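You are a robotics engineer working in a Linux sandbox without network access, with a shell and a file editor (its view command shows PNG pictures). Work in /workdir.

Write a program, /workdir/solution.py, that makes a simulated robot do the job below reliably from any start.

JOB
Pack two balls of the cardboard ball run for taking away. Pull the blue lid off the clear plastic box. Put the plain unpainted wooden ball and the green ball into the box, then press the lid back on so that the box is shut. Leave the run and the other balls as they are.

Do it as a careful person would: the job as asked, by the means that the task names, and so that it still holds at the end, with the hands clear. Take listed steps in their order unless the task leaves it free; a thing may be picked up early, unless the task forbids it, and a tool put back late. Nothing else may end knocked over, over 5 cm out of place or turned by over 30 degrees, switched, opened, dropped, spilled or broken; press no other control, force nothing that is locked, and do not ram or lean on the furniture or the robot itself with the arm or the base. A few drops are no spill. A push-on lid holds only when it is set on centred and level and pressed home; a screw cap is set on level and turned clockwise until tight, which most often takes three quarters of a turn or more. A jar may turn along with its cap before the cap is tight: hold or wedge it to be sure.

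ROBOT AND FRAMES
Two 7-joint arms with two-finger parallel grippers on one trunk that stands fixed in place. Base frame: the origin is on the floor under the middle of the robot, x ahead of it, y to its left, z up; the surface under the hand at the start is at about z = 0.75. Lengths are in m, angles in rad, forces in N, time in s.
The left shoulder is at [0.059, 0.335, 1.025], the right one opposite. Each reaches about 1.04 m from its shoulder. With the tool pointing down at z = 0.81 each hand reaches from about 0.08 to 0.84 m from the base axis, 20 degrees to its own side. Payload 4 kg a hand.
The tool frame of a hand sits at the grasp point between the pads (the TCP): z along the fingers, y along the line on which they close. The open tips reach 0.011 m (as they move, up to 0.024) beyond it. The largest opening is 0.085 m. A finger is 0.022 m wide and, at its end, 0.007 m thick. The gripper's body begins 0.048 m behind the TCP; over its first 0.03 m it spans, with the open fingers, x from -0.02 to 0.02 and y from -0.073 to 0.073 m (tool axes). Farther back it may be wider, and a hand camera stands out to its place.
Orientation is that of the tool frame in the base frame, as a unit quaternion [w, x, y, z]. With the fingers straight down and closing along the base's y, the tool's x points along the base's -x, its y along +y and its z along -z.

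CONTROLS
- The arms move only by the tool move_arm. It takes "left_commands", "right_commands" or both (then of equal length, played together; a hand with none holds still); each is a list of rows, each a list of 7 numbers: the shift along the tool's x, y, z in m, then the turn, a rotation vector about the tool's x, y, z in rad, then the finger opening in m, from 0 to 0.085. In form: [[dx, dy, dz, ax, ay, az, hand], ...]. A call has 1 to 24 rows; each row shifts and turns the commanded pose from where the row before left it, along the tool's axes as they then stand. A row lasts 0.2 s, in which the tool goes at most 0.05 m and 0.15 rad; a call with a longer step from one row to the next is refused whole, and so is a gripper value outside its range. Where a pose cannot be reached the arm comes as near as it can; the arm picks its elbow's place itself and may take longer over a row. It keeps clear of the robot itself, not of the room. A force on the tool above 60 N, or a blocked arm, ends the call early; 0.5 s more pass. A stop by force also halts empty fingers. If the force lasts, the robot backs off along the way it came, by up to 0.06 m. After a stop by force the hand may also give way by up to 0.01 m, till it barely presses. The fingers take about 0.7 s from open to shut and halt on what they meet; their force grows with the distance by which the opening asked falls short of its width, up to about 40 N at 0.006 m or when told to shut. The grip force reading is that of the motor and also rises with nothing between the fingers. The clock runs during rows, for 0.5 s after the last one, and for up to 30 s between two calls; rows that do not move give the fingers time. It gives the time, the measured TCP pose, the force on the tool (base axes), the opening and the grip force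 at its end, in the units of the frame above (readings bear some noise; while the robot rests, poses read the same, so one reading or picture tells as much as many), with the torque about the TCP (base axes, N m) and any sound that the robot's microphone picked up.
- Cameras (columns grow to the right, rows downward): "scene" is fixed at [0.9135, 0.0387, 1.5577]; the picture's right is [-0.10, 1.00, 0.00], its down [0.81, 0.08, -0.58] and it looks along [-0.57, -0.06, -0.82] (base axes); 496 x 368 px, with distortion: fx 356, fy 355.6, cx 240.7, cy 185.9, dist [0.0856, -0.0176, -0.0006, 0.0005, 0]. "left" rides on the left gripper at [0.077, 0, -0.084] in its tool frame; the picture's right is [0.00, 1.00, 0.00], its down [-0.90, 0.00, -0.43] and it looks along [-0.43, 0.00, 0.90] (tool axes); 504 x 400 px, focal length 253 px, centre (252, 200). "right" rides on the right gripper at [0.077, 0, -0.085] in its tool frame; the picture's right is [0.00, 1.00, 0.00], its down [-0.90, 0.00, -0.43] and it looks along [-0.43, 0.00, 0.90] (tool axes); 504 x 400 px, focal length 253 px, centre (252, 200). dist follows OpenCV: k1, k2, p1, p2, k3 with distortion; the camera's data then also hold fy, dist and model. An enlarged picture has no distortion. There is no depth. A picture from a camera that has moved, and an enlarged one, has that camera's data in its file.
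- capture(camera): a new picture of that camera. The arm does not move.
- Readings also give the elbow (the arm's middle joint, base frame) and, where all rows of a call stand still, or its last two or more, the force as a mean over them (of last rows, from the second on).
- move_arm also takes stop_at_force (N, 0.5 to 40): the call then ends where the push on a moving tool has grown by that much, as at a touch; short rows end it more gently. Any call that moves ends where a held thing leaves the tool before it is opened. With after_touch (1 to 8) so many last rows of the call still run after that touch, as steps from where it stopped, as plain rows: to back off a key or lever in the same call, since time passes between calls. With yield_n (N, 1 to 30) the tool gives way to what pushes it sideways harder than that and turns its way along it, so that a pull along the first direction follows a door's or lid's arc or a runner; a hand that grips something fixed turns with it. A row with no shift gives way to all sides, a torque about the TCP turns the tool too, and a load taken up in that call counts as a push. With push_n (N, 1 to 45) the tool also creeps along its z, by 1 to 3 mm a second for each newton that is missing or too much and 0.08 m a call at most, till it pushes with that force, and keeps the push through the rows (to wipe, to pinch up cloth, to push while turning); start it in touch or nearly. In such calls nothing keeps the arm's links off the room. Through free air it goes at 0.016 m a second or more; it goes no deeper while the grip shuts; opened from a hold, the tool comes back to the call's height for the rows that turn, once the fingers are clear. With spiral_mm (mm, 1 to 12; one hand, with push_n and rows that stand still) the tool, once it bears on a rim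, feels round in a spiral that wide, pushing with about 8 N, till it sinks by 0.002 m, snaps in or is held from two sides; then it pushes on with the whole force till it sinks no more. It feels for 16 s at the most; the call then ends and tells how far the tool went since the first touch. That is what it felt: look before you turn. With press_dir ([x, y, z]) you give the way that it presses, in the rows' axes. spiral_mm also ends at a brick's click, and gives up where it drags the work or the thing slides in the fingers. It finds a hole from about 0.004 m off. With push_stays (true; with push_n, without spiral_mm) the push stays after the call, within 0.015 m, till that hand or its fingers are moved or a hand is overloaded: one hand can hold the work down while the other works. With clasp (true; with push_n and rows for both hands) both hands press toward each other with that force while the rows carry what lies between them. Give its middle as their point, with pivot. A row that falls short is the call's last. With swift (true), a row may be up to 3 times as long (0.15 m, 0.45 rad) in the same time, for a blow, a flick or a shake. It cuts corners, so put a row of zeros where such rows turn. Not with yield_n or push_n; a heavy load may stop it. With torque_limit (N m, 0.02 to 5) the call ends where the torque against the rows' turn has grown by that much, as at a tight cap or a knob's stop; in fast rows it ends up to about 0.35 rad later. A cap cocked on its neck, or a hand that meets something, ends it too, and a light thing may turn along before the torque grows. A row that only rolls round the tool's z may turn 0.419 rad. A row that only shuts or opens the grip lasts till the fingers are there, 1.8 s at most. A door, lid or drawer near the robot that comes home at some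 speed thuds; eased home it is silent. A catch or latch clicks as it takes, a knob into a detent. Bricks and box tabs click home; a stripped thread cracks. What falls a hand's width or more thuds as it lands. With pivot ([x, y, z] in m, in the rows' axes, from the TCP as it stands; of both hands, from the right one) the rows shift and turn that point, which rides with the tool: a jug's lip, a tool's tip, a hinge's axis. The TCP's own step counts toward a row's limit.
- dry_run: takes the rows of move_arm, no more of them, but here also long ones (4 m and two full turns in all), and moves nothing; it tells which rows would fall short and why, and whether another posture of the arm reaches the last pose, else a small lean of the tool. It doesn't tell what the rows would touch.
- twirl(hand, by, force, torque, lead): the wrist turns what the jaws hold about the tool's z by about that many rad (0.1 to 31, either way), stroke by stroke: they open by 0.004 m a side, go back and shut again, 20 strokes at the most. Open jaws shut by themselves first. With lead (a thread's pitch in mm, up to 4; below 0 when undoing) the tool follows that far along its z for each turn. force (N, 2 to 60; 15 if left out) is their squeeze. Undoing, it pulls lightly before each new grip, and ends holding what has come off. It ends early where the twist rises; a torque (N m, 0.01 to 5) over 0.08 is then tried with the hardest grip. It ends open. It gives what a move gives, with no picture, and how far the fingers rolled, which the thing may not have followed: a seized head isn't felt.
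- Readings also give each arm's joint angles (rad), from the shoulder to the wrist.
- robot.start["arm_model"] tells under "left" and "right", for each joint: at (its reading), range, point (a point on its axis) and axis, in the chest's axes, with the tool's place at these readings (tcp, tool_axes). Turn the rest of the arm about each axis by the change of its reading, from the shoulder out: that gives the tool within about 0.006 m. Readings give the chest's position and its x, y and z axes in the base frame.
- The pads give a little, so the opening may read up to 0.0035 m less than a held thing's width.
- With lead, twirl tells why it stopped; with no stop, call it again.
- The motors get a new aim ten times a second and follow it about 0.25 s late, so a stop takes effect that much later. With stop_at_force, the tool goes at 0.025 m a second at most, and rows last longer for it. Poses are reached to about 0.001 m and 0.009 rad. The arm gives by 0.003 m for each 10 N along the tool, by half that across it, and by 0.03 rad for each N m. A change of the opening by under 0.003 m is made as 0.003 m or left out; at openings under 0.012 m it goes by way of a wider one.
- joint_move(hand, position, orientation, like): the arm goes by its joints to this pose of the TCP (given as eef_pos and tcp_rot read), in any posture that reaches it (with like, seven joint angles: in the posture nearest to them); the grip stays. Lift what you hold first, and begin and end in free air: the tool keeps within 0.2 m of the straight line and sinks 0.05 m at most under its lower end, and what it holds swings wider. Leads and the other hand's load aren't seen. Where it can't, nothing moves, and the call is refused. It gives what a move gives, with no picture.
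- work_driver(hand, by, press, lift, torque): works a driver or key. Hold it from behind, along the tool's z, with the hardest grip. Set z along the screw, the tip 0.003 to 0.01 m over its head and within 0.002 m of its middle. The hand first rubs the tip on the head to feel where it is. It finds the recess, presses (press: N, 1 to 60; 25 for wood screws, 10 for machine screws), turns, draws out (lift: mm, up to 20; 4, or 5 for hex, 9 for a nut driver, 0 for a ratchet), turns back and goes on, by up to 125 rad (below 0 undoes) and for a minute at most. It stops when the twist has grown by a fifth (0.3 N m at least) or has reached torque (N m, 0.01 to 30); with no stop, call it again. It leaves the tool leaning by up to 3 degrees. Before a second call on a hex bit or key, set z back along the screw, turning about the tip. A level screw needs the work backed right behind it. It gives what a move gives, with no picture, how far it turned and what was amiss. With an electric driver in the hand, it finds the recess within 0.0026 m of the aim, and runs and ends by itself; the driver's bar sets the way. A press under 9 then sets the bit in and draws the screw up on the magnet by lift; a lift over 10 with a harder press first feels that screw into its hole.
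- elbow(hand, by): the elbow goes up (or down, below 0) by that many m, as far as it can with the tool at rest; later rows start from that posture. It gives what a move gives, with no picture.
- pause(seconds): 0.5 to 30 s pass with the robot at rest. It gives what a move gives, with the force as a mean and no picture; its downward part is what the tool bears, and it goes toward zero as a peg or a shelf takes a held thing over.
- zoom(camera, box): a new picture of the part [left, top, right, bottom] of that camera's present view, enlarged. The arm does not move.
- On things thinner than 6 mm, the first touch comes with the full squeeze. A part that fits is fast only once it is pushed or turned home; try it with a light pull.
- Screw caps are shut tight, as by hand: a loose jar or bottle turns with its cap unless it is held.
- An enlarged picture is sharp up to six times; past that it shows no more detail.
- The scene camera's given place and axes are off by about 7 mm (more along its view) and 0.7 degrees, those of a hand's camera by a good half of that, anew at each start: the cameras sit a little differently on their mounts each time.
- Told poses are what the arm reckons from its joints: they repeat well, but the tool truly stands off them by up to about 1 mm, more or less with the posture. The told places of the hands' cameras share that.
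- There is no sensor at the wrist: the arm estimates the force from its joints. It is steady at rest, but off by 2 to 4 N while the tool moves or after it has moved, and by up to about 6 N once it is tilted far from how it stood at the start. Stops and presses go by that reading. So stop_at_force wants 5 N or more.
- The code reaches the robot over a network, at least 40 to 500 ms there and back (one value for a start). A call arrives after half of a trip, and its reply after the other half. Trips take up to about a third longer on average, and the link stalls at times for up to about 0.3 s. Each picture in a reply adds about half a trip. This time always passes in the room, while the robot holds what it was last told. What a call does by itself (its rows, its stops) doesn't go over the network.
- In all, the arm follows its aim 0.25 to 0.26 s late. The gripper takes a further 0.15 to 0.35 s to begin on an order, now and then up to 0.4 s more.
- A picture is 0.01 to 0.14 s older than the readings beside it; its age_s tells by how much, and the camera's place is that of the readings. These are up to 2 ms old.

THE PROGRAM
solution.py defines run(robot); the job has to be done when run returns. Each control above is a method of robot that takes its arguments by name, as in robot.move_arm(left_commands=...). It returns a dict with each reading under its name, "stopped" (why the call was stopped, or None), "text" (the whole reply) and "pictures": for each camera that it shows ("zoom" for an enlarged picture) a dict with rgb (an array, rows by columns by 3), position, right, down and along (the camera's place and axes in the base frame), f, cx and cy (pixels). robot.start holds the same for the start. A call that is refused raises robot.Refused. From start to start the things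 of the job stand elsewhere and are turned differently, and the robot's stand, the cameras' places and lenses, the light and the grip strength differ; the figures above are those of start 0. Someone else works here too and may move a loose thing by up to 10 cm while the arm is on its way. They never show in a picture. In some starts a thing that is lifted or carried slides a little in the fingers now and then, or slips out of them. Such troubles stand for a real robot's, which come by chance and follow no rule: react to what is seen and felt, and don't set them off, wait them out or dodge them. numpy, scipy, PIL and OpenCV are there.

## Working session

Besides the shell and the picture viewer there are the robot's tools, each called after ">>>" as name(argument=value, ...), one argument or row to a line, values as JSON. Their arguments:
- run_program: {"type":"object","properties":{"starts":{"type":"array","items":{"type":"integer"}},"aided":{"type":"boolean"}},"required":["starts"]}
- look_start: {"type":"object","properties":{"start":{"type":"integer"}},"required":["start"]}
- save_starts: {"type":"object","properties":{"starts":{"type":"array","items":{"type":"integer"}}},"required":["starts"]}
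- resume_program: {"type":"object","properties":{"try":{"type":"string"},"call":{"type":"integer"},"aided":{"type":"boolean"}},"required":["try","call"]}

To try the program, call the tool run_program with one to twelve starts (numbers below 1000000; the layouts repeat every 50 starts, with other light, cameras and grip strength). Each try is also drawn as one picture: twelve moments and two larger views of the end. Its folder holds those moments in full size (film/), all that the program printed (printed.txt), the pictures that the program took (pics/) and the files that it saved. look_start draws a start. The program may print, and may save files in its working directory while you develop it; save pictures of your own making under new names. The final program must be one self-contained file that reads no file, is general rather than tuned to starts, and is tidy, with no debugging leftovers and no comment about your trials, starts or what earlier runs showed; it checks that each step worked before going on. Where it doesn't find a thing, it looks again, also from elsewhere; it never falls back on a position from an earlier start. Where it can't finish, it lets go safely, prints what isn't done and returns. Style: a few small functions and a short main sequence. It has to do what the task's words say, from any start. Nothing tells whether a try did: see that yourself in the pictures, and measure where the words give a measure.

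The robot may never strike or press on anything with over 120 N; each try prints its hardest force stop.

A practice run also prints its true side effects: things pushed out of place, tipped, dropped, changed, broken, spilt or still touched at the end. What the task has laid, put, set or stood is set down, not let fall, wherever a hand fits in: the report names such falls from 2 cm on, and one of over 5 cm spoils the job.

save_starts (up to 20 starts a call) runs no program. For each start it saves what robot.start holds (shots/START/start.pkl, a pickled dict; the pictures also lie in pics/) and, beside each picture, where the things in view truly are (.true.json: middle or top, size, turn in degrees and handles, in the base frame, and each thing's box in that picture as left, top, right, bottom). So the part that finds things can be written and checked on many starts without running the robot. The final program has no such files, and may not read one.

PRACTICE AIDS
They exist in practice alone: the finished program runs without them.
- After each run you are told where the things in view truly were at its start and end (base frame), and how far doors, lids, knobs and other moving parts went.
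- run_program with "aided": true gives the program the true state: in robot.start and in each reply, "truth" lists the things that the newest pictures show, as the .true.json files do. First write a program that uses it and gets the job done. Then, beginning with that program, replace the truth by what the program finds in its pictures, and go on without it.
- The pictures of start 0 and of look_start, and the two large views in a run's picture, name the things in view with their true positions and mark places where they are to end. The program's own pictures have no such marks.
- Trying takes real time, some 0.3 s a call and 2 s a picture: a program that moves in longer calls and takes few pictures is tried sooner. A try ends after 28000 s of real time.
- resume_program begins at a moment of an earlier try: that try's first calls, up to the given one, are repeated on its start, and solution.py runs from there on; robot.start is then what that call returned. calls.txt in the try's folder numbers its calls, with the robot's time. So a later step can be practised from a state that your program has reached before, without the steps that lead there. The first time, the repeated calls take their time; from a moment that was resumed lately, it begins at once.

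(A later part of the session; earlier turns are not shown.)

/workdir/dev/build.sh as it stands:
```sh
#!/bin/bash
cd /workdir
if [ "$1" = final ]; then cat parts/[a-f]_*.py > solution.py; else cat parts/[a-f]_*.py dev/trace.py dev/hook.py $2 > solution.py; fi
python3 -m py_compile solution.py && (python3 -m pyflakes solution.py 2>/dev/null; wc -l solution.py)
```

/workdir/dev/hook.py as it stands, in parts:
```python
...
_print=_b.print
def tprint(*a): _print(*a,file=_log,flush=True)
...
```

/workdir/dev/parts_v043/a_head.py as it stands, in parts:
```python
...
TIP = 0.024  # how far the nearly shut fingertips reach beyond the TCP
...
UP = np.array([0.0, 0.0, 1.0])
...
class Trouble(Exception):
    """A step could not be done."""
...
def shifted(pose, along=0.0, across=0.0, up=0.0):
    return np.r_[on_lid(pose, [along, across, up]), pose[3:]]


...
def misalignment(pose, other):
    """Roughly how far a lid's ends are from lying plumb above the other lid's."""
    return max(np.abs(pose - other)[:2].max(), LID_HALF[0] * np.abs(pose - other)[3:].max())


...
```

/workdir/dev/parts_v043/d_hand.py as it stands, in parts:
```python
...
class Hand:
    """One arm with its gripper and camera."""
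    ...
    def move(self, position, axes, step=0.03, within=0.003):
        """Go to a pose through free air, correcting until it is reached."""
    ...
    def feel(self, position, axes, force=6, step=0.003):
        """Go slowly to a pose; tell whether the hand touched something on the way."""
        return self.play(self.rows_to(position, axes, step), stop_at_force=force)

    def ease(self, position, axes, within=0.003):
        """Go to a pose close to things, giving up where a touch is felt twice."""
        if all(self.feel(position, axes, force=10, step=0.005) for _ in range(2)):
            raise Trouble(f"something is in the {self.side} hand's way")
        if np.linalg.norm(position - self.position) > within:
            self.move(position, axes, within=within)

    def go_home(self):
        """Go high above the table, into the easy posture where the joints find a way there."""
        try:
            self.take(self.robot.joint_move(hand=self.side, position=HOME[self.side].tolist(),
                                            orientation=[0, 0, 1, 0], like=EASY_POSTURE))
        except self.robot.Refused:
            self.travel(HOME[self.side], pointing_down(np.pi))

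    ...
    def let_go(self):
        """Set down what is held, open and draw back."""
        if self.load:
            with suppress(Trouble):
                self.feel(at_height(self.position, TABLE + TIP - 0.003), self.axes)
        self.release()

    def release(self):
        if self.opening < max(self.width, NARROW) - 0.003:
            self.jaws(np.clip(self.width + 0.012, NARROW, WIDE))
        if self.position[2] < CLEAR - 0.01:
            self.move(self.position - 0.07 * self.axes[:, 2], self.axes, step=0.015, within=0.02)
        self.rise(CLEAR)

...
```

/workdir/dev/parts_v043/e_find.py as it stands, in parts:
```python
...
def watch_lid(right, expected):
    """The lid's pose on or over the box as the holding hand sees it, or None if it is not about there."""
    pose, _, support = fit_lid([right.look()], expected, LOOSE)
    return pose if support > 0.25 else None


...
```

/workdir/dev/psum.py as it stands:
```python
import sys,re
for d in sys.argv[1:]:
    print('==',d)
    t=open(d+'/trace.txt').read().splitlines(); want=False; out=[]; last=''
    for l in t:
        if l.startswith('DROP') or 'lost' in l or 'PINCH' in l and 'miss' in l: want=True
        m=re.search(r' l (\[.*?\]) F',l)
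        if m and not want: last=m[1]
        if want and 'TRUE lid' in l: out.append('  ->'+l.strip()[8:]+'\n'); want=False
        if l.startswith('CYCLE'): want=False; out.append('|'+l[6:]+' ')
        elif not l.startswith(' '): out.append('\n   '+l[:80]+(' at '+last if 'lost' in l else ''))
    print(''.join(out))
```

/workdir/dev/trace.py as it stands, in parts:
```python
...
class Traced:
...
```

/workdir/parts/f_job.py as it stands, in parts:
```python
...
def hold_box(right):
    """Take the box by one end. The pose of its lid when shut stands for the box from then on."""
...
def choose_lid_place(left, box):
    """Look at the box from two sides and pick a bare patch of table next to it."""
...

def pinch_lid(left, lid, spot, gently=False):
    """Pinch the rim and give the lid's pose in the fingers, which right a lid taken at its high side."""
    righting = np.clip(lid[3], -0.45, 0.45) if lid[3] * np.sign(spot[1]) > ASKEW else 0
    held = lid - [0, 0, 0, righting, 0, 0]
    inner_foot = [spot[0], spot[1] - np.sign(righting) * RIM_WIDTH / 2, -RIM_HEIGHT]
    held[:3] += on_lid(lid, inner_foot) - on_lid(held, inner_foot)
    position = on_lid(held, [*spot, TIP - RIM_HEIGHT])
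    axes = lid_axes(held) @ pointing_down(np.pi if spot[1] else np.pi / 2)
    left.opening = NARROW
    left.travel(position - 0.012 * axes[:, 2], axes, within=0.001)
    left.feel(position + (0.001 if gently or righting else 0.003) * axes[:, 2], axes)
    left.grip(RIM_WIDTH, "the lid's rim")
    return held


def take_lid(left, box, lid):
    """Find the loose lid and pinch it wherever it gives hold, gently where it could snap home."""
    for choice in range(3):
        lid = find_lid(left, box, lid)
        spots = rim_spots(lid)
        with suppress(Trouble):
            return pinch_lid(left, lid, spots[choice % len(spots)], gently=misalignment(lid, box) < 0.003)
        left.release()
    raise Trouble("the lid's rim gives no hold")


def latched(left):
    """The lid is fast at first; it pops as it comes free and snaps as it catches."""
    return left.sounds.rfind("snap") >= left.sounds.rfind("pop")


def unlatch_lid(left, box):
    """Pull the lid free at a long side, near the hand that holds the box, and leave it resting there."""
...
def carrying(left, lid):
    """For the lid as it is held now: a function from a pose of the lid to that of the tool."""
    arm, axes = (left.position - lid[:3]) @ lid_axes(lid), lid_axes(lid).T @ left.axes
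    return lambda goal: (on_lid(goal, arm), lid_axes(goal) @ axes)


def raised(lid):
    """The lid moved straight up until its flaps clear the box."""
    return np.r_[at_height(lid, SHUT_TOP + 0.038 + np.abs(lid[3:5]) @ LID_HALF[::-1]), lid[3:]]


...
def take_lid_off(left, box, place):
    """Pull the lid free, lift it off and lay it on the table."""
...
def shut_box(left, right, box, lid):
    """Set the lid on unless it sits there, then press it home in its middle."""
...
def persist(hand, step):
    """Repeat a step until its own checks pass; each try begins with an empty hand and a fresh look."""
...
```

```bash
cd /workdir; grep -n -B22 -A42 "not gone home" runs/045_start73/trace.txt | cut -c1-190; echo; grep -n -B16 "still fast" runs/045_start76/trace.txt | cut -c1-170
```

```text
107-  #75 t=144.3 l [0.4488, 0.0286, 0.8518] F=[0, 0, 0] w=0.0120 {'stop_at_force': 6}  
108-      TRUE lid [0.45, -0.05, 0.823] -90.0 0
109-  #77 PIC right right
110-    fit_lid [ 0.4508 -0.0501  0.8313  0.0062  0.      1.5718] 0.64
111-    misalignment 0.0002 [-0.2375 -0.0278 -0.319   2.4493 -1.3729 -0.9488]
112-  #78 t=148.3 l [0.4489, 0.029, 0.8419] F=[-1, 0, 1] w=0.0120 {'stop_at_force': 6}  
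113-  #79 t=149.8 l [0.4489, 0.0289, 0.8421] F=[-1, -1, 1] w=0.0280   
114-  #80 t=151.6 l [0.4484, 0.0289, 0.9116] F=[0, 0, 0] w=0.0280   
115-    set_lid_on DONE None
116-      TRUE lid [0.45, -0.05, 0.811] -90.0 0
117-  #82 PIC right right
118-    fit_lid [ 0.4507 -0.0499  0.8188  0.0035  0.0013  1.5704] 0.72
119-    misalignment 0.0002 [-0.2434  0.2288  1.2156 -0.3046 -0.0878 -2.3311]
120-  #83 t=155.0 l [0.451, -0.0478, 0.9004] F=[-1, 1, 0] w=0.0000   
121-  #84 t=158.3 l [0.4505, -0.0464, 0.8438] F=[0, -1, 1] w=0.0000 {'stop_at_force': 10}  
122-  #85 t=162.6 l [0.4509, -0.0466, 0.839] F=[0, -1, 1] w=0.0000 {'stop_at_force': 5} row 17 (left hand): the force on the tool changed by as much as was asked; the  ['heard: snap']
123-  #86 t=165.4 l [0.4511, -0.0471, 0.8385] F=[-5, 5, 25] w=0.0000 {'push_n': 25}  
124-  #87 t=167.1 l [0.4511, -0.0461, 0.8859] F=[0, 0, -2] w=0.0000   
125-  #88 t=168.1 l [0.4514, -0.0474, 0.8996] F=[-1, -1, -1] w=0.0000   
126-  #90 PIC right right
127-    fit_lid [ 0.4504 -0.0501  0.8188  0.0038  0.0015  1.5702] 0.71
128-    misalignment 0.0005 [-0.5123  0.0317  1.1967 -0.0107  0.0858 -2.5738]
129:Try 1: the lid has not gone home.
130-  #91 t=171.7 l [0.4513, -0.0474, 0.8998] F=[-1, -1, -1] w=0.0280   
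131-  #94 PIC right right
132-    fit_lid [ 0.4504 -0.0501  0.8188  0.0034  0.0015  1.57  ] 0.71
133-  #95 t=178.6 l [0.4078, -0.0467, 0.8994] F=[1, 0, 0] w=0.0280   
134-  #96 t=181.4 l [0.408, -0.0471, 0.8494] F=[0, 0, 2] w=0.0280 {'stop_at_force': 10}  
135-  #97 t=183.5 l [0.4075, -0.0473, 0.8388] F=[0, 1, 2] w=0.0280 {'stop_at_force': 6} row 5 (left hand): the force on the tool changed by as much as was asked; the c 
136-  #98 t=185.0 l [0.4075, -0.0477, 0.8396] F=[0, 0, 2] w=0.0120   
137-  #99 t=186.4 l [0.4075, -0.0469, 0.8488] F=[-1, -1, -1] w=0.0120   ['heard: pop']
138-  #100 t=188.7 l [0.4076, -0.0474, 0.8422] F=[0, 0, 1] w=0.0120 {'stop_at_force': 6}  
139-  #101 t=190.1 l [0.4076, -0.0474, 0.8423] F=[-1, 0, 1] w=0.0280   
140-  #102 t=192.0 l [0.408, -0.0479, 0.9125] F=[0, 0, 0] w=0.0280   
141-  #104 PIC right right
142-    fit_lid [ 0.4504 -0.05    0.8188  0.0036  0.0015  1.5735] 0.71
143-    misalignment 0.0004 [-0.4282  0.1475  1.1802 -0.1218  0.1061  1.6354]
144-    misalignment 0.0004 [-0.4282  0.1475  1.1802 -0.1218  0.1061  1.6354]
145-  #105 t=197.5 l [0.451, -0.0468, 0.8994] F=[-2, 0, 0] w=0.0000   
146-  #106 t=200.8 l [0.4512, -0.0473, 0.8445] F=[0, -1, 2] w=0.0000 {'stop_at_force': 10}  
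147-  #107 t=205.2 l [0.4512, -0.047, 0.8392] F=[0, -1, 2] w=0.0000 {'stop_at_force': 5} row 18 (left hand): the force on the tool changed by as much as was asked; the  
148-  #108 t=208.1 l [0.4517, -0.0474, 0.8374] F=[-4, 4, 26] w=0.0000 {'push_n': 25}  ['heard: snap']
149-  #109 t=209.8 l [0.452, -0.0467, 0.8858] F=[-1, 0, -1] w=0.0000   
150-  #110 t=210.8 l [0.4516, -0.0479, 0.9001] F=[1, -1, 0] w=0.0000   
151-      TRUE lid [0.45, -0.05, 0.809] -90.0 0
152-  #112 PIC right right
153-    fit_lid [ 0.4507 -0.05    0.8177  0.0036  0.0013  1.5733] 0.72
154-    misalignment 0.0001 [-0.115   0.1209  0.033  -0.1326 -0.1264  1.3963]
155-    shut_box DONE None
156-CYCLE off
157-  #114 t=217.7 l [0.4079, -0.0468, 0.9007] F=[1, -1, -1] w=0.0280   
158-  #115 t=220.9 l [0.4081, -0.0469, 0.8496] F=[0, 0, 2] w=0.0280 {'stop_at_force': 10}  
159-  #116 t=223.4 l [0.408, -0.0474, 0.8378] F=[0, 0, 2] w=0.0280 {'stop_at_force': 6} row 5 (left hand): the force on the tool changed by as much as was asked; the c 
160-  #117 t=225.6 l [0.4079, -0.0473, 0.8384] F=[0, 0, 3] w=0.0120   
161-  #118 t=227.0 l [0.4079, -0.0471, 0.8474] F=[0, -1, -1] w=0.0120   ['heard: pop']
162-  #119 t=229.3 l [0.408, -0.0475, 0.8411] F=[1, 0, 2] w=0.0120 {'stop_at_force': 6}  
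163-  #120 t=230.8 l [0.408, -0.0475, 0.841] F=[1, 0, 2] w=0.0280   
164-  #121 t=232.6 l [0.408, -0.0463, 0.911] F=[0, -1, -1] w=0.0280   
165-  #122 t=236.3 l [0.4766, -0.0311, 0.9475] F=[-1, 0, 0] w=0.0280   
166-      TRUE lid [0.451, -0.05, 0.811] -90.0 0
167-  #124 PIC left left
168-    fit_lid [ 0.4495 -0.0496  0.819  -0.0085  0.0243  1.5659] 0.88
169-    fit_lid [ 0.4495 -0.0496  0.8189 -0.0088  0.0236  1.5666] 0.88
170-    fit_lid [ 0.4496 -0.0498  0.8191 -0.0025  0.0193  1.5682] 0.89
171-    fit_lid [ 0.4496 -0.0497  0.819  -0.0067  0.0212  1.5678] 0.89

137-  #98 t=169.4 l [0.4057, -0.1451, 0.8401] F=[-1, 0, 0] w=0.0279   
138-  #99 t=171.1 l [0.4052, -0.1447, 0.9101] F=[0, 0, 0] w=0.0279   
139-  #100 t=174.6 l [0.4757, -0.1267, 0.9481] F=[0, 0, 1] w=0.0279   
140-      TRUE lid [0.449, -0.149, 0.811] -90.0 0
141-  #102 PIC left left
142-    fit_lid [ 0.4487 -0.149   0.8185 -0.0125  0.0211  1.5589] 0.97
143-    fit_lid [ 0.4487 -0.149   0.8185 -0.0124  0.021   1.5589] 0.97
144-    fit_lid [ 0.4487 -0.149   0.8185 -0.0113  0.021   1.559 ] 0.97
145-    fit_lid [ 0.4487 -0.149   0.8185 -0.0127  0.0205  1.5592] 0.97
146-    fit_lid [ 0.4489 -0.1497  0.8189 -0.      0.      1.5639] 0.94
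147-    misalignment 0.0025 [ -1.0134  -2.5011   0.8851   1.5619  -2.4667 -11.5357]
148-  #103 t=177.5 l [0.4483, -0.0705, 0.9005] F=[0, -2, 1] w=0.0279   
149-  #104 t=180.2 l [0.4496, -0.0711, 0.8495] F=[-1, -1, 0] w=0.0279 {'stop_at_force': 10}  
150-  #105 t=181.0 l [0.4494, -0.0713, 0.8518] F=[-1, 0, 1] w=0.0279   
151-  #106 t=182.7 l [0.4498, -0.0704, 0.8384] F=[-1, -1, 2] w=0.0279 {'stop_at_force': 6}  
152-  #107 t=184.2 l [0.4501, -0.0696, 0.8389] F=[-1, 0, 4] w=0.0120   ['heard: snap']
153:Try 1: the lid is still fast.
--
407-  #291 t=503.9 l [0.4065, -0.1446, 0.9177] F=[0, -1, 0] w=0.0279   
408-  #292 t=507.6 l [0.4748, -0.1273, 0.9475] F=[0, 0, 2] w=0.0279   
409-      TRUE lid [0.45, -0.149, 0.811] -90.0 0
410-  #294 PIC left left
411-    fit_lid [ 0.4489 -0.149   0.8186 -0.0149  0.0212  1.5602] 0.91
412-    fit_lid [ 0.4489 -0.1491  0.8186 -0.0138  0.0206  1.5607] 0.91
413-    fit_lid [ 0.449  -0.1491  0.8187 -0.009   0.0197  1.5605] 0.91
414-    fit_lid [ 0.4489 -0.149   0.8185 -0.0159  0.0211  1.5605] 0.91
415-    fit_lid [ 0.4492 -0.1498  0.819  -0.      0.      1.5662] 0.91
416-    misalignment 0.0022 [-0.8104 -2.2046  0.9615  1.5619 -2.4667 -6.4477]
417-  #295 t=510.4 l [0.4488, -0.0713, 0.9006] F=[0, -2, -1] w=0.0279   
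418-  #296 t=513.1 l [0.4502, -0.0712, 0.8491] F=[0, 2, 1] w=0.0279 {'stop_at_force': 10}  
419-  #297 t=514.0 l [0.4496, -0.0707, 0.8523] F=[0, 1, 0] w=0.0279   
420-  #298 t=514.9 l [0.4498, -0.0711, 0.8504] F=[0, 1, 0] w=0.0279   
421-  #299 t=516.5 l [0.4493, -0.0714, 0.8386] F=[-2, 0, 1] w=0.0279 {'stop_at_force': 6}  
422-  #300 t=518.0 l [0.4497, -0.0703, 0.839] F=[-1, 1, 3] w=0.0120   ['heard: snap']
423:Try 1: the lid is still fast.
```

```bash
cd /workdir; sed -i 's/gently=misalignment(lid, box) < 0.003/gently=misalignment(lid, box) < 0.005/' parts/f_job.py; cat > dev/e22.py <<'E'
def run(robot):
    robot=Traced(robot)
    rng=np.random.default_rng(int(abs(robot.start['left_eef_pos'][0]*1e4+robot.start['right_eef_pos'][1]*1e7)))
    left, right = Hand(robot, "left"), Hand(robot, "right")
    left.go_home(); right.go_home()
    box = persist(right, lambda: hold_box(right))
    place = persist(left, lambda: choose_lid_place(left, box()))
    globals()['print']=tprint
    def drop(along,across):
        b=box()
        if latched(left): unlatch_lid(left,b)
        lid=take_lid(left,b,b)
        if latched(left): raise Trouble('still fast')
        carry=carrying(left,lid)
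        left.ease(*carry(raised(lid)),within=0.005)
        left.ease(*carry(raised(shifted(b,along=along,across=across))))
        left.release()
    try:
        for k in range(6):
            along,across=rng.uniform(0.0,0.14),rng.uniform(-0.015,0.015)
            tprint('CYCLE',round(along,3),round(across,3))
            persist(left,lambda: drop(along,across))
            tprint('DROP')
            if k%2:
                lid = persist(left, lambda: take_lid_off(left, box(), place))
            else:
                lid = box()
            persist(left, lambda: shut_box(left, right, box(), lid))
        _print('ok')
    except Trouble as t:
        _print('FAILED',t)
E
dev/build.sh dev dev/e22.py
```

```text
885 solution.py
```

>>> run_program(
  starts=[75,77,79,73],
  aided=true,
)

```text
start 75: the program ran to its end; ended at 1049 s after 607 calls; force stops 0; side effects: stock box is still touched; picture: runs/046_start75/film.png
truly, at the start (base frame, m): stock box middle [0.45, -0.1, 0.78], turned -90.0 degrees; wooden ball middle [0.724, 0.007, 0.778], turned -90.0 degrees; green ball middle [0.603, 0.019, 0.759], turned -10.0 degrees; lid middle [0.45, -0.1, 0.809], turned -90.0 degrees; left arrow key middle [0.661, 0.253, 0.854], slid to -0.0 (shut 0.0, open 0.002); up arrow key middle [0.673, 0.236, 0.854], slid to -0.0 (shut 0.0, open 0.002); down arrow key middle [0.685, 0.219, 0.854], slid to -0.0 (shut 0.0, open 0.002); space key middle [0.625, 0.304, 0.854], slid to -0.0 (shut 0.0, open 0.002); right arrow key middle [0.696, 0.202, 0.854], slid to -0.0 (shut 0.0, open 0.002); comma key middle [0.671, 0.278, 0.854], slid to -0.0 (shut 0.0, open 0.002); full stop key middle [0.68, 0.265, 0.854], slid to -0.0 (shut 0.0, open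 0.002); M key middle [0.661, 0.292, 0.854], slid to -0.0 (shut 0.0, open 0.002); slash key middle [0.69, 0.251, 0.854], slid to -0.0 (shut 0.0, open 0.002); alt key middle [0.589, 0.356, 0.854], slid to -0.0 (shut 0.0, open 0.002); N key middle [0.652, 0.306, 0.854], slid to -0.0 (shut 0.0, open 0.002); B key middle [0.642, 0.319, 0.854], slid to -0.0 (shut 0.0, open 0.002)
truly, at the end (base frame, m): stock box middle [0.45, -0.1, 0.78], turned -90.0 degrees; wooden ball middle [0.724, 0.007, 0.778], turned -90.0 degrees; green ball middle [0.603, 0.019, 0.759], turned -10.0 degrees; lid middle [0.45, -0.1, 0.809], turned -90.0 degrees; craft stick middle [0.495, -0.5, 0.751], turned -78.0 degrees; cardboard ball run middle [0.807, -0.219, 0.855], turned -90.0 degrees; right arrow key middle [0.696, 0.202, 0.854], slid to -0.0 (shut 0.0, open 0.002); down arrow key middle [0.685, 0.219, 0.854], slid to -0.0 (shut 0.0, open 0.002); carrying handle middle [0.627, 0.242, 0.793], turned to 0.0 degrees (shut 0.0, open 90.0); up arrow key middle [0.673, 0.236, 0.854], slid to -0.0 (shut 0.0, open 0.002); left arrow key middle [0.661, 0.253, 0.854], slid to -0.0 (shut 0.0, open 0.002); right shift key middle [0.708, 0.225, 0.854], slid to -0.0 (shut 0.0, open 0.002); slash key middle [0.69, 0.251, 0.854], slid to -0.0 (shut 0.0, open 0.002); full stop key middle [0.68, 0.265, 0.854], slid to -0.0 (shut 0.0, open 0.002); enter key middle [0.729, 0.235, 0.854], slid to -0.0 (shut 0.0, open 0.002); comma key middle [0.671, 0.278, 0.854], slid to -0.0 (shut 0.0, open 0.002)
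truly, parts that move: left arrow key slides from 0 (shut) to 2 (open) mm: -0 at the start, -0 to -0 on the way, -0 at the end; up arrow key slides from 0 (shut) to 2 (open) mm: -0 at the start, -0 to -0 on the way, -0 at the end; down arrow key slides from 0 (shut) to 2 (open) mm: -0 at the start, -0 to -0 on the way, -0 at the end; space key slides from 0 (shut) to 2 (open) mm: -0 at the start, -0 to -0 on the way, -0 at the end; right arrow key slides from 0 (shut) to 2 (open) mm: -0 at the start, -0 to -0 on the way, -0 at the end; comma key slides from 0 (shut) to 2 (open) mm: -0 at the start, -0 to -0 on the way, -0 at the end; full stop key slides from 0 (shut) to 2 (open) mm: -0 at the start, -0 to -0 on the way, -0 at the end; M key slides from 0 (shut) to 2 (open) mm: -0 at the start, -0 to -0 on the way, -0 at the end
ok

start 77: the program ran to its end; ended at 945 s after 616 calls; force stops 0; side effects: stock box is still touched; picture: runs/046_start77/film.png
truly, at the start (base frame, m): stock box middle [0.45, -0.15, 0.78], turned -90.0 degrees; wooden ball middle [0.724, -0.043, 0.778], turned -90.0 degrees; green ball middle [0.541, -0.058, 0.759], turned -31.0 degrees; space key middle [0.625, 0.254, 0.854], slid to -0.0 (shut 0.0, open 0.002); left arrow key middle [0.661, 0.203, 0.854], slid to -0.0 (shut 0.0, open 0.002); alt key middle [0.589, 0.306, 0.854], slid to -0.0 (shut 0.0, open 0.002); up arrow key middle [0.673, 0.186, 0.854], slid to -0.0 (shut 0.0, open 0.002); fn key middle [0.577, 0.323, 0.854], slid to -0.0 (shut 0.0, open 0.002); down arrow key middle [0.684, 0.169, 0.854], slid to -0.0 (shut 0.0, open 0.002); B key middle [0.642, 0.269, 0.854], slid to -0.0 (shut 0.0, open 0.002); N key middle [0.652, 0.256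, 0.854], slid to -0.0 (shut 0.0, open 0.002); M key middle [0.661, 0.242, 0.854], slid to -0.0 (shut 0.0, open 0.002); ctrl key middle [0.565, 0.34, 0.854], slid to -0.0 (shut 0.0, open 0.002); C key middle [0.623, 0.296, 0.854], slid to -0.0 (shut 0.0, open 0.002); comma key middle [0.671, 0.228, 0.854], slid to -0.0 (shut 0.0, open 0.002); X key middle [0.613, 0.31, 0.854], slid to -0.0 (shut 0.0, open 0.002)
truly, at the end (base frame, m): stock box middle [0.451, -0.151, 0.78], turned -90.0 degrees; wooden ball middle [0.724, -0.043, 0.778], turned -90.0 degrees; green ball middle [0.541, -0.058, 0.759], turned -31.0 degrees; lid middle [0.451, -0.151, 0.809], turned -90.0 degrees; craft stick middle [0.495, -0.55, 0.751], turned -78.0 degrees; cardboard ball run middle [0.807, -0.269, 0.855], turned -90.0 degrees; right arrow key middle [0.696, 0.152, 0.854], slid to -0.0 (shut 0.0, open 0.002); down arrow key middle [0.684, 0.169, 0.854], slid to -0.0 (shut 0.0, open 0.002); carrying handle middle [0.627, 0.192, 0.793], turned to 0.0 degrees (shut 0.0, open 90.0); up arrow key middle [0.673, 0.186, 0.854], slid to -0.0 (shut 0.0, open 0.002); left arrow key middle [0.661, 0.203, 0.854], slid to -0.0 (shut 0.0, open 0.002); right shift key middle [0.708, 0.175, 0.854], slid to -0.0 (shut 0.0, open 0.002); slash key middle [0.69, 0.201, 0.854], slid to -0.0 (shut 0.0, open 0.002); full stop key middle [0.68, 0.215, 0.854], slid to -0.0 (shut 0.0, open 0.002); enter key middle [0.729, 0.185, 0.854], slid to -0.0 (shut 0.0, open 0.002); comma key middle [0.671, 0.228, 0.854], slid to -0.0 (shut 0.0, open 0.002)
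truly, parts that move: space key slides from 0 (shut) to 2 (open) mm: -0 at the start, -0 to -0 on the way, -0 at the end; left arrow key slides from 0 (shut) to 2 (open) mm: -0 at the start, -0 to -0 on the way, -0 at the end; alt key slides from 0 (shut) to 2 (open) mm: -0 at the start, -0 to -0 on the way, -0 at the end; up arrow key slides from 0 (shut) to 2 (open) mm: -0 at the start, -0 to -0 on the way, -0 at the end; fn key slides from 0 (shut) to 2 (open) mm: -0 at the start, -0 to -0 on the way, -0 at the end; down arrow key slides from 0 (shut) to 2 (open) mm: -0 at the start, -0 to -0 on the way, -0 at the end; B key slides from 0 (shut) to 2 (open) mm: -0 at the start, -0 to -0 on the way, -0 at the end; N key slides from 0 (shut) to 2 (open) mm: -0 at the start, -0 to -0 on the way, -0 at the end
ok

start 79: the program ran to its end; ended at 957 s after 475 calls; force stops 0; side effects: stock box is still touched; picture: runs/046_start79/film.png
truly, at the start (base frame, m): stock box middle [0.45, -0.05, 0.78], turned -90.0 degrees; wooden ball middle [0.724, 0.057, 0.778], turned -90.0 degrees; green ball middle [0.531, -0.048, 0.759], turned -58.0 degrees; left arrow key middle [0.661, 0.303, 0.854], slid to -0.0 (shut 0.0, open 0.002); up arrow key middle [0.673, 0.286, 0.854], slid to -0.0 (shut 0.0, open 0.002); space key middle [0.625, 0.354, 0.854], slid to -0.0 (shut 0.0, open 0.002); down arrow key middle [0.685, 0.269, 0.854], slid to -0.0 (shut 0.0, open 0.002); right arrow key middle [0.696, 0.252, 0.854], slid to -0.0 (shut 0.0, open 0.002); comma key middle [0.671, 0.328, 0.854], slid to -0.0 (shut 0.0, open 0.002); full stop key middle [0.68, 0.315, 0.854], slid to -0.0 (shut 0.0, open 0.002); M key middle [0.661, 0.342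, 0.854], slid to -0.0 (shut 0.0, open 0.002); slash key middle [0.69, 0.301, 0.854], slid to -0.0 (shut 0.0, open 0.002); N key middle [0.652, 0.356, 0.854], slid to -0.0 (shut 0.0, open 0.002); B key middle [0.642, 0.369, 0.854], slid to -0.0 (shut 0.0, open 0.002); right shift key middle [0.708, 0.275, 0.854], slid to -0.0 (shut 0.0, open 0.002); alt key middle [0.589, 0.406, 0.854], slid to -0.0 (shut 0.0, open 0.002)
truly, at the end (base frame, m): stock box middle [0.451, -0.05, 0.78], turned -90.0 degrees; wooden ball middle [0.724, 0.057, 0.778], turned -90.0 degrees; green ball middle [0.531, -0.048, 0.759], turned -58.0 degrees; lid middle [0.451, -0.05, 0.809], turned -89.0 degrees; cardboard ball run middle [0.807, -0.169, 0.855], turned -90.0 degrees; right arrow key middle [0.696, 0.252, 0.854], slid to -0.0 (shut 0.0, open 0.002); down arrow key middle [0.685, 0.269, 0.854], slid to -0.0 (shut 0.0, open 0.002); carrying handle middle [0.627, 0.292, 0.793], turned to 0.0 degrees (shut 0.0, open 90.0); up arrow key middle [0.673, 0.286, 0.854], slid to -0.0 (shut 0.0, open 0.002); left arrow key middle [0.661, 0.303, 0.854], slid to -0.0 (shut 0.0, open 0.002); right shift key middle [0.708, 0.275, 0.854], slid to -0.0 (shut 0.0, open 0.002); slash key middle [0.69, 0.301, 0.854], slid to -0.0 (shut 0.0, open 0.002); full stop key middle [0.68, 0.315, 0.854], slid to -0.0 (shut 0.0, open 0.002); enter key middle [0.729, 0.285, 0.854], slid to -0.0 (shut 0.0, open 0.002); comma key middle [0.671, 0.328, 0.854], slid to -0.0 (shut 0.0, open 0.002); space key middle [0.625, 0.354, 0.854], slid to -0.0 (shut 0.0, open 0.002)
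truly, parts that move: left arrow key slides from 0 (shut) to 2 (open) mm: -0 at the start, -0 to -0 on the way, -0 at the end; up arrow key slides from 0 (shut) to 2 (open) mm: -0 at the start, -0 to -0 on the way, -0 at the end; space key slides from 0 (shut) to 2 (open) mm: -0 at the start, -0 to -0 on the way, -0 at the end; down arrow key slides from 0 (shut) to 2 (open) mm: -0 at the start, -0 to -0 on the way, -0 at the end; right arrow key slides from 0 (shut) to 2 (open) mm: -0 at the start, -0 to -0 on the way, -0 at the end; comma key slides from 0 (shut) to 2 (open) mm: -0 at the start, -0 to -0 on the way, -0 at the end; full stop key slides from 0 (shut) to 2 (open) mm: -0 at the start, -0 to -0 on the way, -0 at the end; M key slides from 0 (shut) to 2 (open) mm: -0 at the start, -0 to -0 on the way, -0 at the end
ok

start 73: the program ran to its end; ended at 1201 s after 671 calls; force stops 0; side effects: stock box is still touched; picture: runs/046_start73/film.png
truly, at the start (base frame, m): stock box middle [0.45, -0.05, 0.78], turned -90.0 degrees; wooden ball middle [0.724, 0.057, 0.778], turned -90.0 degrees; green ball middle [0.468, 0.327, 0.759], turned 119.0 degrees; lid middle [0.45, -0.05, 0.809], turned -90.0 degrees; alt key middle [0.589, 0.406, 0.854], slid to -0.0 (shut 0.0, open 0.002); space key middle [0.625, 0.354, 0.854], slid to -0.0 (shut 0.0, open 0.002); fn key middle [0.577, 0.423, 0.854], slid to -0.0 (shut 0.0, open 0.002); ctrl key middle [0.565, 0.44, 0.854], slid to -0.0 (shut 0.0, open 0.002); left arrow key middle [0.661, 0.303, 0.854], slid to -0.0 (shut 0.0, open 0.002); C key middle [0.623, 0.396, 0.854], slid to -0.0 (shut 0.0, open 0.002); V key middle [0.633, 0.383, 0.854], slid to -0.0 (shut 0.0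, open 0.002); X key middle [0.613, 0.41, 0.854], slid to -0.0 (shut 0.0, open 0.002); B key middle [0.642, 0.369, 0.854], slid to -0.0 (shut 0.0, open 0.002); Z key middle [0.604, 0.424, 0.854], slid to -0.0 (shut 0.0, open 0.002); up arrow key middle [0.673, 0.286, 0.854], slid to -0.0 (shut 0.0, open 0.002); N key middle [0.652, 0.356, 0.854], slid to -0.0 (shut 0.0, open 0.002)
truly, at the end (base frame, m): stock box middle [0.45, -0.05, 0.78], turned -90.0 degrees; wooden ball middle [0.724, 0.057, 0.778], turned -90.0 degrees; green ball middle [0.468, 0.327, 0.759], turned 119.0 degrees; lid middle [0.45, -0.05, 0.809], turned -90.0 degrees; craft stick middle [0.495, -0.45, 0.751], turned -78.0 degrees; cardboard ball run middle [0.807, -0.169, 0.855], turned -90.0 degrees; right arrow key middle [0.696, 0.252, 0.854], slid to -0.0 (shut 0.0, open 0.002); down arrow key middle [0.685, 0.269, 0.854], slid to -0.0 (shut 0.0, open 0.002); carrying handle middle [0.627, 0.292, 0.793], turned to 0.0 degrees (shut 0.0, open 90.0); up arrow key middle [0.673, 0.286, 0.854], slid to -0.0 (shut 0.0, open 0.002); left arrow key middle [0.661, 0.303, 0.854], slid to -0.0 (shut 0.0, open 0.002); right shift key middle [0.708, 0.275, 0.854], slid to -0.0 (shut 0.0, open 0.002); slash key middle [0.69, 0.301, 0.854], slid to -0.0 (shut 0.0, open 0.002); full stop key middle [0.68, 0.315, 0.854], slid to -0.0 (shut 0.0, open 0.002); enter key middle [0.729, 0.285, 0.854], slid to -0.0 (shut 0.0, open 0.002); comma key middle [0.671, 0.328, 0.854], slid to -0.0 (shut 0.0, open 0.002)
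truly, parts that move: alt key slides from 0 (shut) to 2 (open) mm: -0 at the start, -0 to -0 on the way, -0 at the end; space key slides from 0 (shut) to 2 (open) mm: -0 at the start, -0 to -0 on the way, -0 at the end; fn key slides from 0 (shut) to 2 (open) mm: -0 at the start, -0 to -0 on the way, -0 at the end; ctrl key slides from 0 (shut) to 2 (open) mm: -0 at the start, -0 to -0 on the way, -0 at the end; left arrow key slides from 0 (shut) to 2 (open) mm: -0 at the start, -0 to -0 on the way, -0 at the end; C key slides from 0 (shut) to 2 (open) mm: -0 at the start, -0 to -0 on the way, -0 at the end; V key slides from 0 (shut) to 2 (open) mm: -0 at the start, -0 to -0 on the way, -0 at the end; X key slides from 0 (shut) to 2 (open) mm: -0 at the start, -0 to -0 on the way, -0 at the end
ok
```

```bash
cd /workdir; python3 dev/psum.py runs/046_* | grep -v '^$'
```

```text
== runs/046_start73
|0.078 0.001 
   DROP  -> [0.46, 0.053, 0.8] -96.0 23
|0.051 -0.003 
   DROP  -> [0.456, 0.006, 0.814] -88.0 11
   Try 1: the left hand lost what it held. at [0.4546, 0.1034, 0.8786]  -> [0.443, 0.053, 0.8] -81.0 22
|0.082 0.003 
   DROP  -> [0.446, 0.053, 0.8] -86.0 22
|0.093 -0.015 
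   Try 1: still fast.
   DROP  -> [0.451, 0.058, 0.798] -91.0 21
   Try 1: the left hand lost what it held. at [0.3399, 0.2084, 0.8287]  -> [0.341, 0.127, 0.768] -90.0 0
   Try 2: the left hand lost what it held. at [0.45, 0.1327, 0.8769]  -> [0.445, 0.059, 0.799] -95.0 21
|0.101 0.006 
   DROP  -> [0.452, 0.059, 0.798] -92.0 21
   Try 1: the left hand lost what it held. at [0.4534, 0.1428, 0.8283]  -> [0.453, 0.053, 0.8] -93.0 23
   Try 2: the left hand lost what it held. at [0.4553, 0.1389, 0.8305]  -> [0.453, 0.051, 0.801] -92.0 23
|0.122 0.011 
   Try 1: still fast.
   DROP  -> [0.448, 0.065, 0.798] -89.0 21
   Try 1: the left hand lost what it held. at [0.4178, 0.2159, 0.8751]  -> [0.378, 0.129, 0.768] -90.0 0
== runs/046_start75
|0.136 -0.003 
   DROP  -> [0.451, 0.03, 0.796] -90.0 20
   Try 1: the left hand lost what it held. at [0.4503, 0.1156, 0.8128]  -> [0.452, 0.024, 0.797] -91.0 20
|0.036 0.006 
   DROP  -> [0.441, -0.06, 0.816] -92.0 11
   PINCH miss [0.08 0.  ] [ 0.823 -0.132  0.127]  did not get hold  -> [0.44, -0.048, 0.814] -93.0 11
|0.002 0.01 
   DROP  -> [0.433, -0.095, 0.821] -93.0 15
|0.086 0.013 
   DROP  -> [0.435, -0.002, 0.802] -98.0 24
   Try 1: the left hand lost what it held. at [0.4323, 0.1677, 0.8761]  -> [0.404, 0.115, 0.768] -97.0 0
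|0.1 -0.012 
   DROP  -> [0.451, 0.007, 0.799] -90.0 22
   Try 1: the left hand lost what it held. at [0.4507, 0.0922, 0.8714]  -> [0.445, 0.01, 0.798] -86.0 21
   Try 2: the left hand lost what it held. at [0.4391, 0.0947, 0.8303]  -> [0.443, 0.006, 0.799] -84.0 22
|0.022 0.003 
   DROP  -> [0.445, -0.072, 0.817] -93.0 10
   PINCH miss [0.08 0.  ] [ 0.824 -0.125  0.112]  did not get hold  -> [0.45, -0.064, 0.813] -90.0 6
   Try 1: the left hand lost what it held. at [0.4087, -0.0252, 0.8809]  -> [0.523, -0.044, 0.788] -63.0 40
   Try 2: the left hand lost what it held. at [0.2965, 0.0818, 0.8774]  -> [0.285, 0.072, 0.768] -86.0 0
== runs/046_start77
|0.053 0.013 
   DROP  -> [0.434, -0.092, 0.813] -87.0 13
|0.018 0.01 
   Try 1: still fast.
   Try 2: still fast.
   DROP  -> [0.437, -0.128, 0.819] -90.0 13
|0.133 0.002 
   Try 1: still fast.
   DROP  -> [0.452, -0.017, 0.796] -87.0 19
   Try 1: the left hand lost what it held. at [0.4504, 0.0499, 0.8765]  -> [0.451, -0.04, 0.798] -90.0 21
|0.101 -0.005 
   DROP  -> [0.442, -0.043, 0.799] -92.0 21
   Try 1: the left hand lost what it held. at [0.4441, 0.0413, 0.8476]  -> [0.45, -0.043, 0.798] -90.0 21
|0.128 0.013 
   Try 1: still fast.
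   DROP  -> [0.436, -0.018, 0.796] -85.0 19
|0.041 0.008 
   DROP  -> [0.438, -0.106, 0.815] -92.0 11
== runs/046_start79
|0.098 -0.007 
   DROP  -> [0.447, 0.059, 0.799] -90.0 21
|0.117 0.012 
   DROP  -> [0.447, 0.058, 0.799] -86.0 21
|0.09 0.013 
   DROP  -> [0.451, 0.057, 0.799] -90.0 22
|0.048 0.012 
   DROP  -> [0.436, 0.007, 0.815] -91.0 15
|0.096 -0.011 
   DROP  -> [0.45, 0.056, 0.8] -83.0 22
|0.029 0.002 
   Try 1: still fast.
   DROP  -> [0.447, -0.016, 0.816] -92.0 10
```

```bash
cd /workdir; for d in runs/046_*; do echo == $d; grep -B12 "still fast" $d/trace.txt | grep -v "fit_lid\|PIC\|TRUE" | cut -c1-150 | grep -B3 -A1 "snap" ; done
```

```text
== runs/046_start73
    misalignment 0.0011 [-1.0702 -0.9171  1.2697 -2.8323 -1.2141 -4.0549]
  #305 t=536.2 l [0.4499, 0.0279, 0.9002] F=[-1, 0, 1] w=0.0280   
  #306 t=539.0 l [0.4499, 0.029, 0.8506] F=[0, -1, 1] w=0.0280 {'stop_at_force': 10}  
  #307 t=540.9 l [0.4487, 0.0289, 0.8388] F=[-1, 0, 3] w=0.0280 {'stop_at_force': 6}  ['heard: snap']
  #308 t=542.3 l [0.4488, 0.0291, 0.8396] F=[0, 0, 2] w=0.0120   
--
  #566 t=1005.2 l [0.4504, 0.0282, 0.8512] F=[-1, 1, 3] w=0.0280 {'stop_at_force': 10}  
  #567 t=1006.2 l [0.4493, 0.029, 0.851] F=[2, 0, 2] w=0.0280   
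  #568 t=1008.1 l [0.4493, 0.0286, 0.8386] F=[0, 0, 3] w=0.0280 {'stop_at_force': 6}  
  #569 t=1009.8 l [0.4496, 0.0298, 0.8391] F=[-1, 1, 4] w=0.0120   ['heard: snap']
Try 1: still fast.
== runs/046_start75
== runs/046_start77
  #103 t=155.8 l [0.4519, -0.0708, 0.8514] F=[2, 0, 0] w=0.0281   
  #104 t=156.6 l [0.4525, -0.0701, 0.851] F=[1, 0, 0] w=0.0281   
  #105 t=158.2 l [0.4519, -0.0698, 0.8385] F=[1, 1, 2] w=0.0281 {'stop_at_force': 6}  
  #106 t=159.6 l [0.452, -0.07, 0.8389] F=[1, 1, 3] w=0.0120   ['heard: snap']
Try 1: still fast.
--
  #123 t=187.3 l [0.4506, -0.0713, 0.8498] F=[-1, -1, 1] w=0.0281 {'stop_at_force': 10}  
  #124 t=188.1 l [0.4512, -0.0707, 0.8511] F=[-1, -1, 1] w=0.0281   
  #125 t=189.6 l [0.4514, -0.0722, 0.8385] F=[0, 0, 2] w=0.0281 {'stop_at_force': 6}  
  #126 t=190.8 l [0.4512, -0.0707, 0.8392] F=[-1, 2, 3] w=0.0120   ['heard: snap']
Try 2: still fast.
--
  #236 t=358.6 l [0.4523, -0.0716, 0.9003] F=[2, 0, -1] w=0.0281   
  #237 t=361.3 l [0.4521, -0.0722, 0.8508] F=[0, 1, 2] w=0.0281 {'stop_at_force': 10}  
  #238 t=362.8 l [0.4519, -0.0714, 0.8385] F=[0, 0, 2] w=0.0281 {'stop_at_force': 6}  
  #239 t=364.0 l [0.4527, -0.0711, 0.8394] F=[0, 1, 3] w=0.0120   ['heard: snap']
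Try 1: still fast.
--
    misalignment 0.0016 [  1.5813  -0.4293   1.3992   0.9626   0.0057 -12.4388]
  #445 t=688.1 l [0.4519, -0.0721, 0.9001] F=[0, 1, -1] w=0.0281   
  #446 t=690.6 l [0.4533, -0.0716, 0.8508] F=[1, 0, 1] w=0.0281 {'stop_at_force': 10}  
  #447 t=692.2 l [0.4529, -0.0724, 0.8387] F=[0, 1, 1] w=0.0281 {'stop_at_force': 6}  ['heard: snap']
  #448 t=693.3 l [0.4526, -0.0724, 0.8392] F=[0, 1, 2] w=0.0120   
== runs/046_start79
  #388 t=782.2 l [0.451, 0.0284, 0.9004] F=[1, -1, 0] w=0.0281   
  #389 t=785.1 l [0.4511, 0.0288, 0.8508] F=[1, 0, 0] w=0.0281 {'stop_at_force': 10}  
  #390 t=787.0 l [0.4509, 0.0287, 0.8389] F=[0, 0, 0] w=0.0281 {'stop_at_force': 6}  
  #391 t=788.8 l [0.4514, 0.0295, 0.8392] F=[-1, -1, 1] w=0.0120   ['heard: snap']
Try 1: still fast.
```

```bash
cd /workdir; python3 - <<'E'
p='parts/f_job.py'; s=open(p).read()
s=s.replace('''def pinch_lid(left, lid, spot, gently=False):''','''def pinch_lid(left, lid, spot, press=0.003):''')
s=s.replace("(0.001 if gently or righting else 0.003)","(0.001 if righting else press)")
s=s.replace('''    """Find the loose lid and pinch it wherever it gives hold, gently where it could snap home."""''','''    """Find the loose lid and pinch it wherever it gives hold, with no push where it could snap home."""''')
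s=s.replace("gently=misalignment(lid, box) < 0.005)","press=SEATED if misalignment(lid, box) < 0.005 else 0.003)")
open(p,'w').write(s)
E
cat > dev/e23.py <<'E'
SEATED=0.001
def run(robot):
    global SEATED
    robot=Traced(robot)
    left, right = Hand(robot, "left"), Hand(robot, "right")
    left.go_home(); right.go_home()
    box = persist(right, lambda: hold_box(right))
    place = persist(left, lambda: choose_lid_place(left, box()))
    globals()['print']=tprint
    res={}
    for k in range(24):
        SEATED=[0.0,-0.0007,-0.0014][k%3]
        try:
            b=box()
            if latched(left): unlatch_lid(left,b)
            lid=take_lid(left,b,b)
            z=left.position[2]
            if latched(left): r='S'
            else:
                r='.'
                seat,axes=left.position,left.axes
                left.move(seat+0.01*UP,axes,step=0.004)
                now=watch_lid(right,shifted(b,up=0.011))
                r+='(%.1f|%.0f)'%((left.position[2]+0-TIP-now[2])*1000, now[4]*1000)
                left.feel(seat+0.003*UP,axes,step=0.001)
                if latched(left): r+='s'
            left.release()
        except Trouble as t:
            r='T'; left.let_go()
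        res.setdefault(SEATED,[]).append(r)
    for k,v in res.items(): _print(k,' '.join(v))
E
dev/build.sh dev dev/e23.py
```

```text
885 solution.py
```

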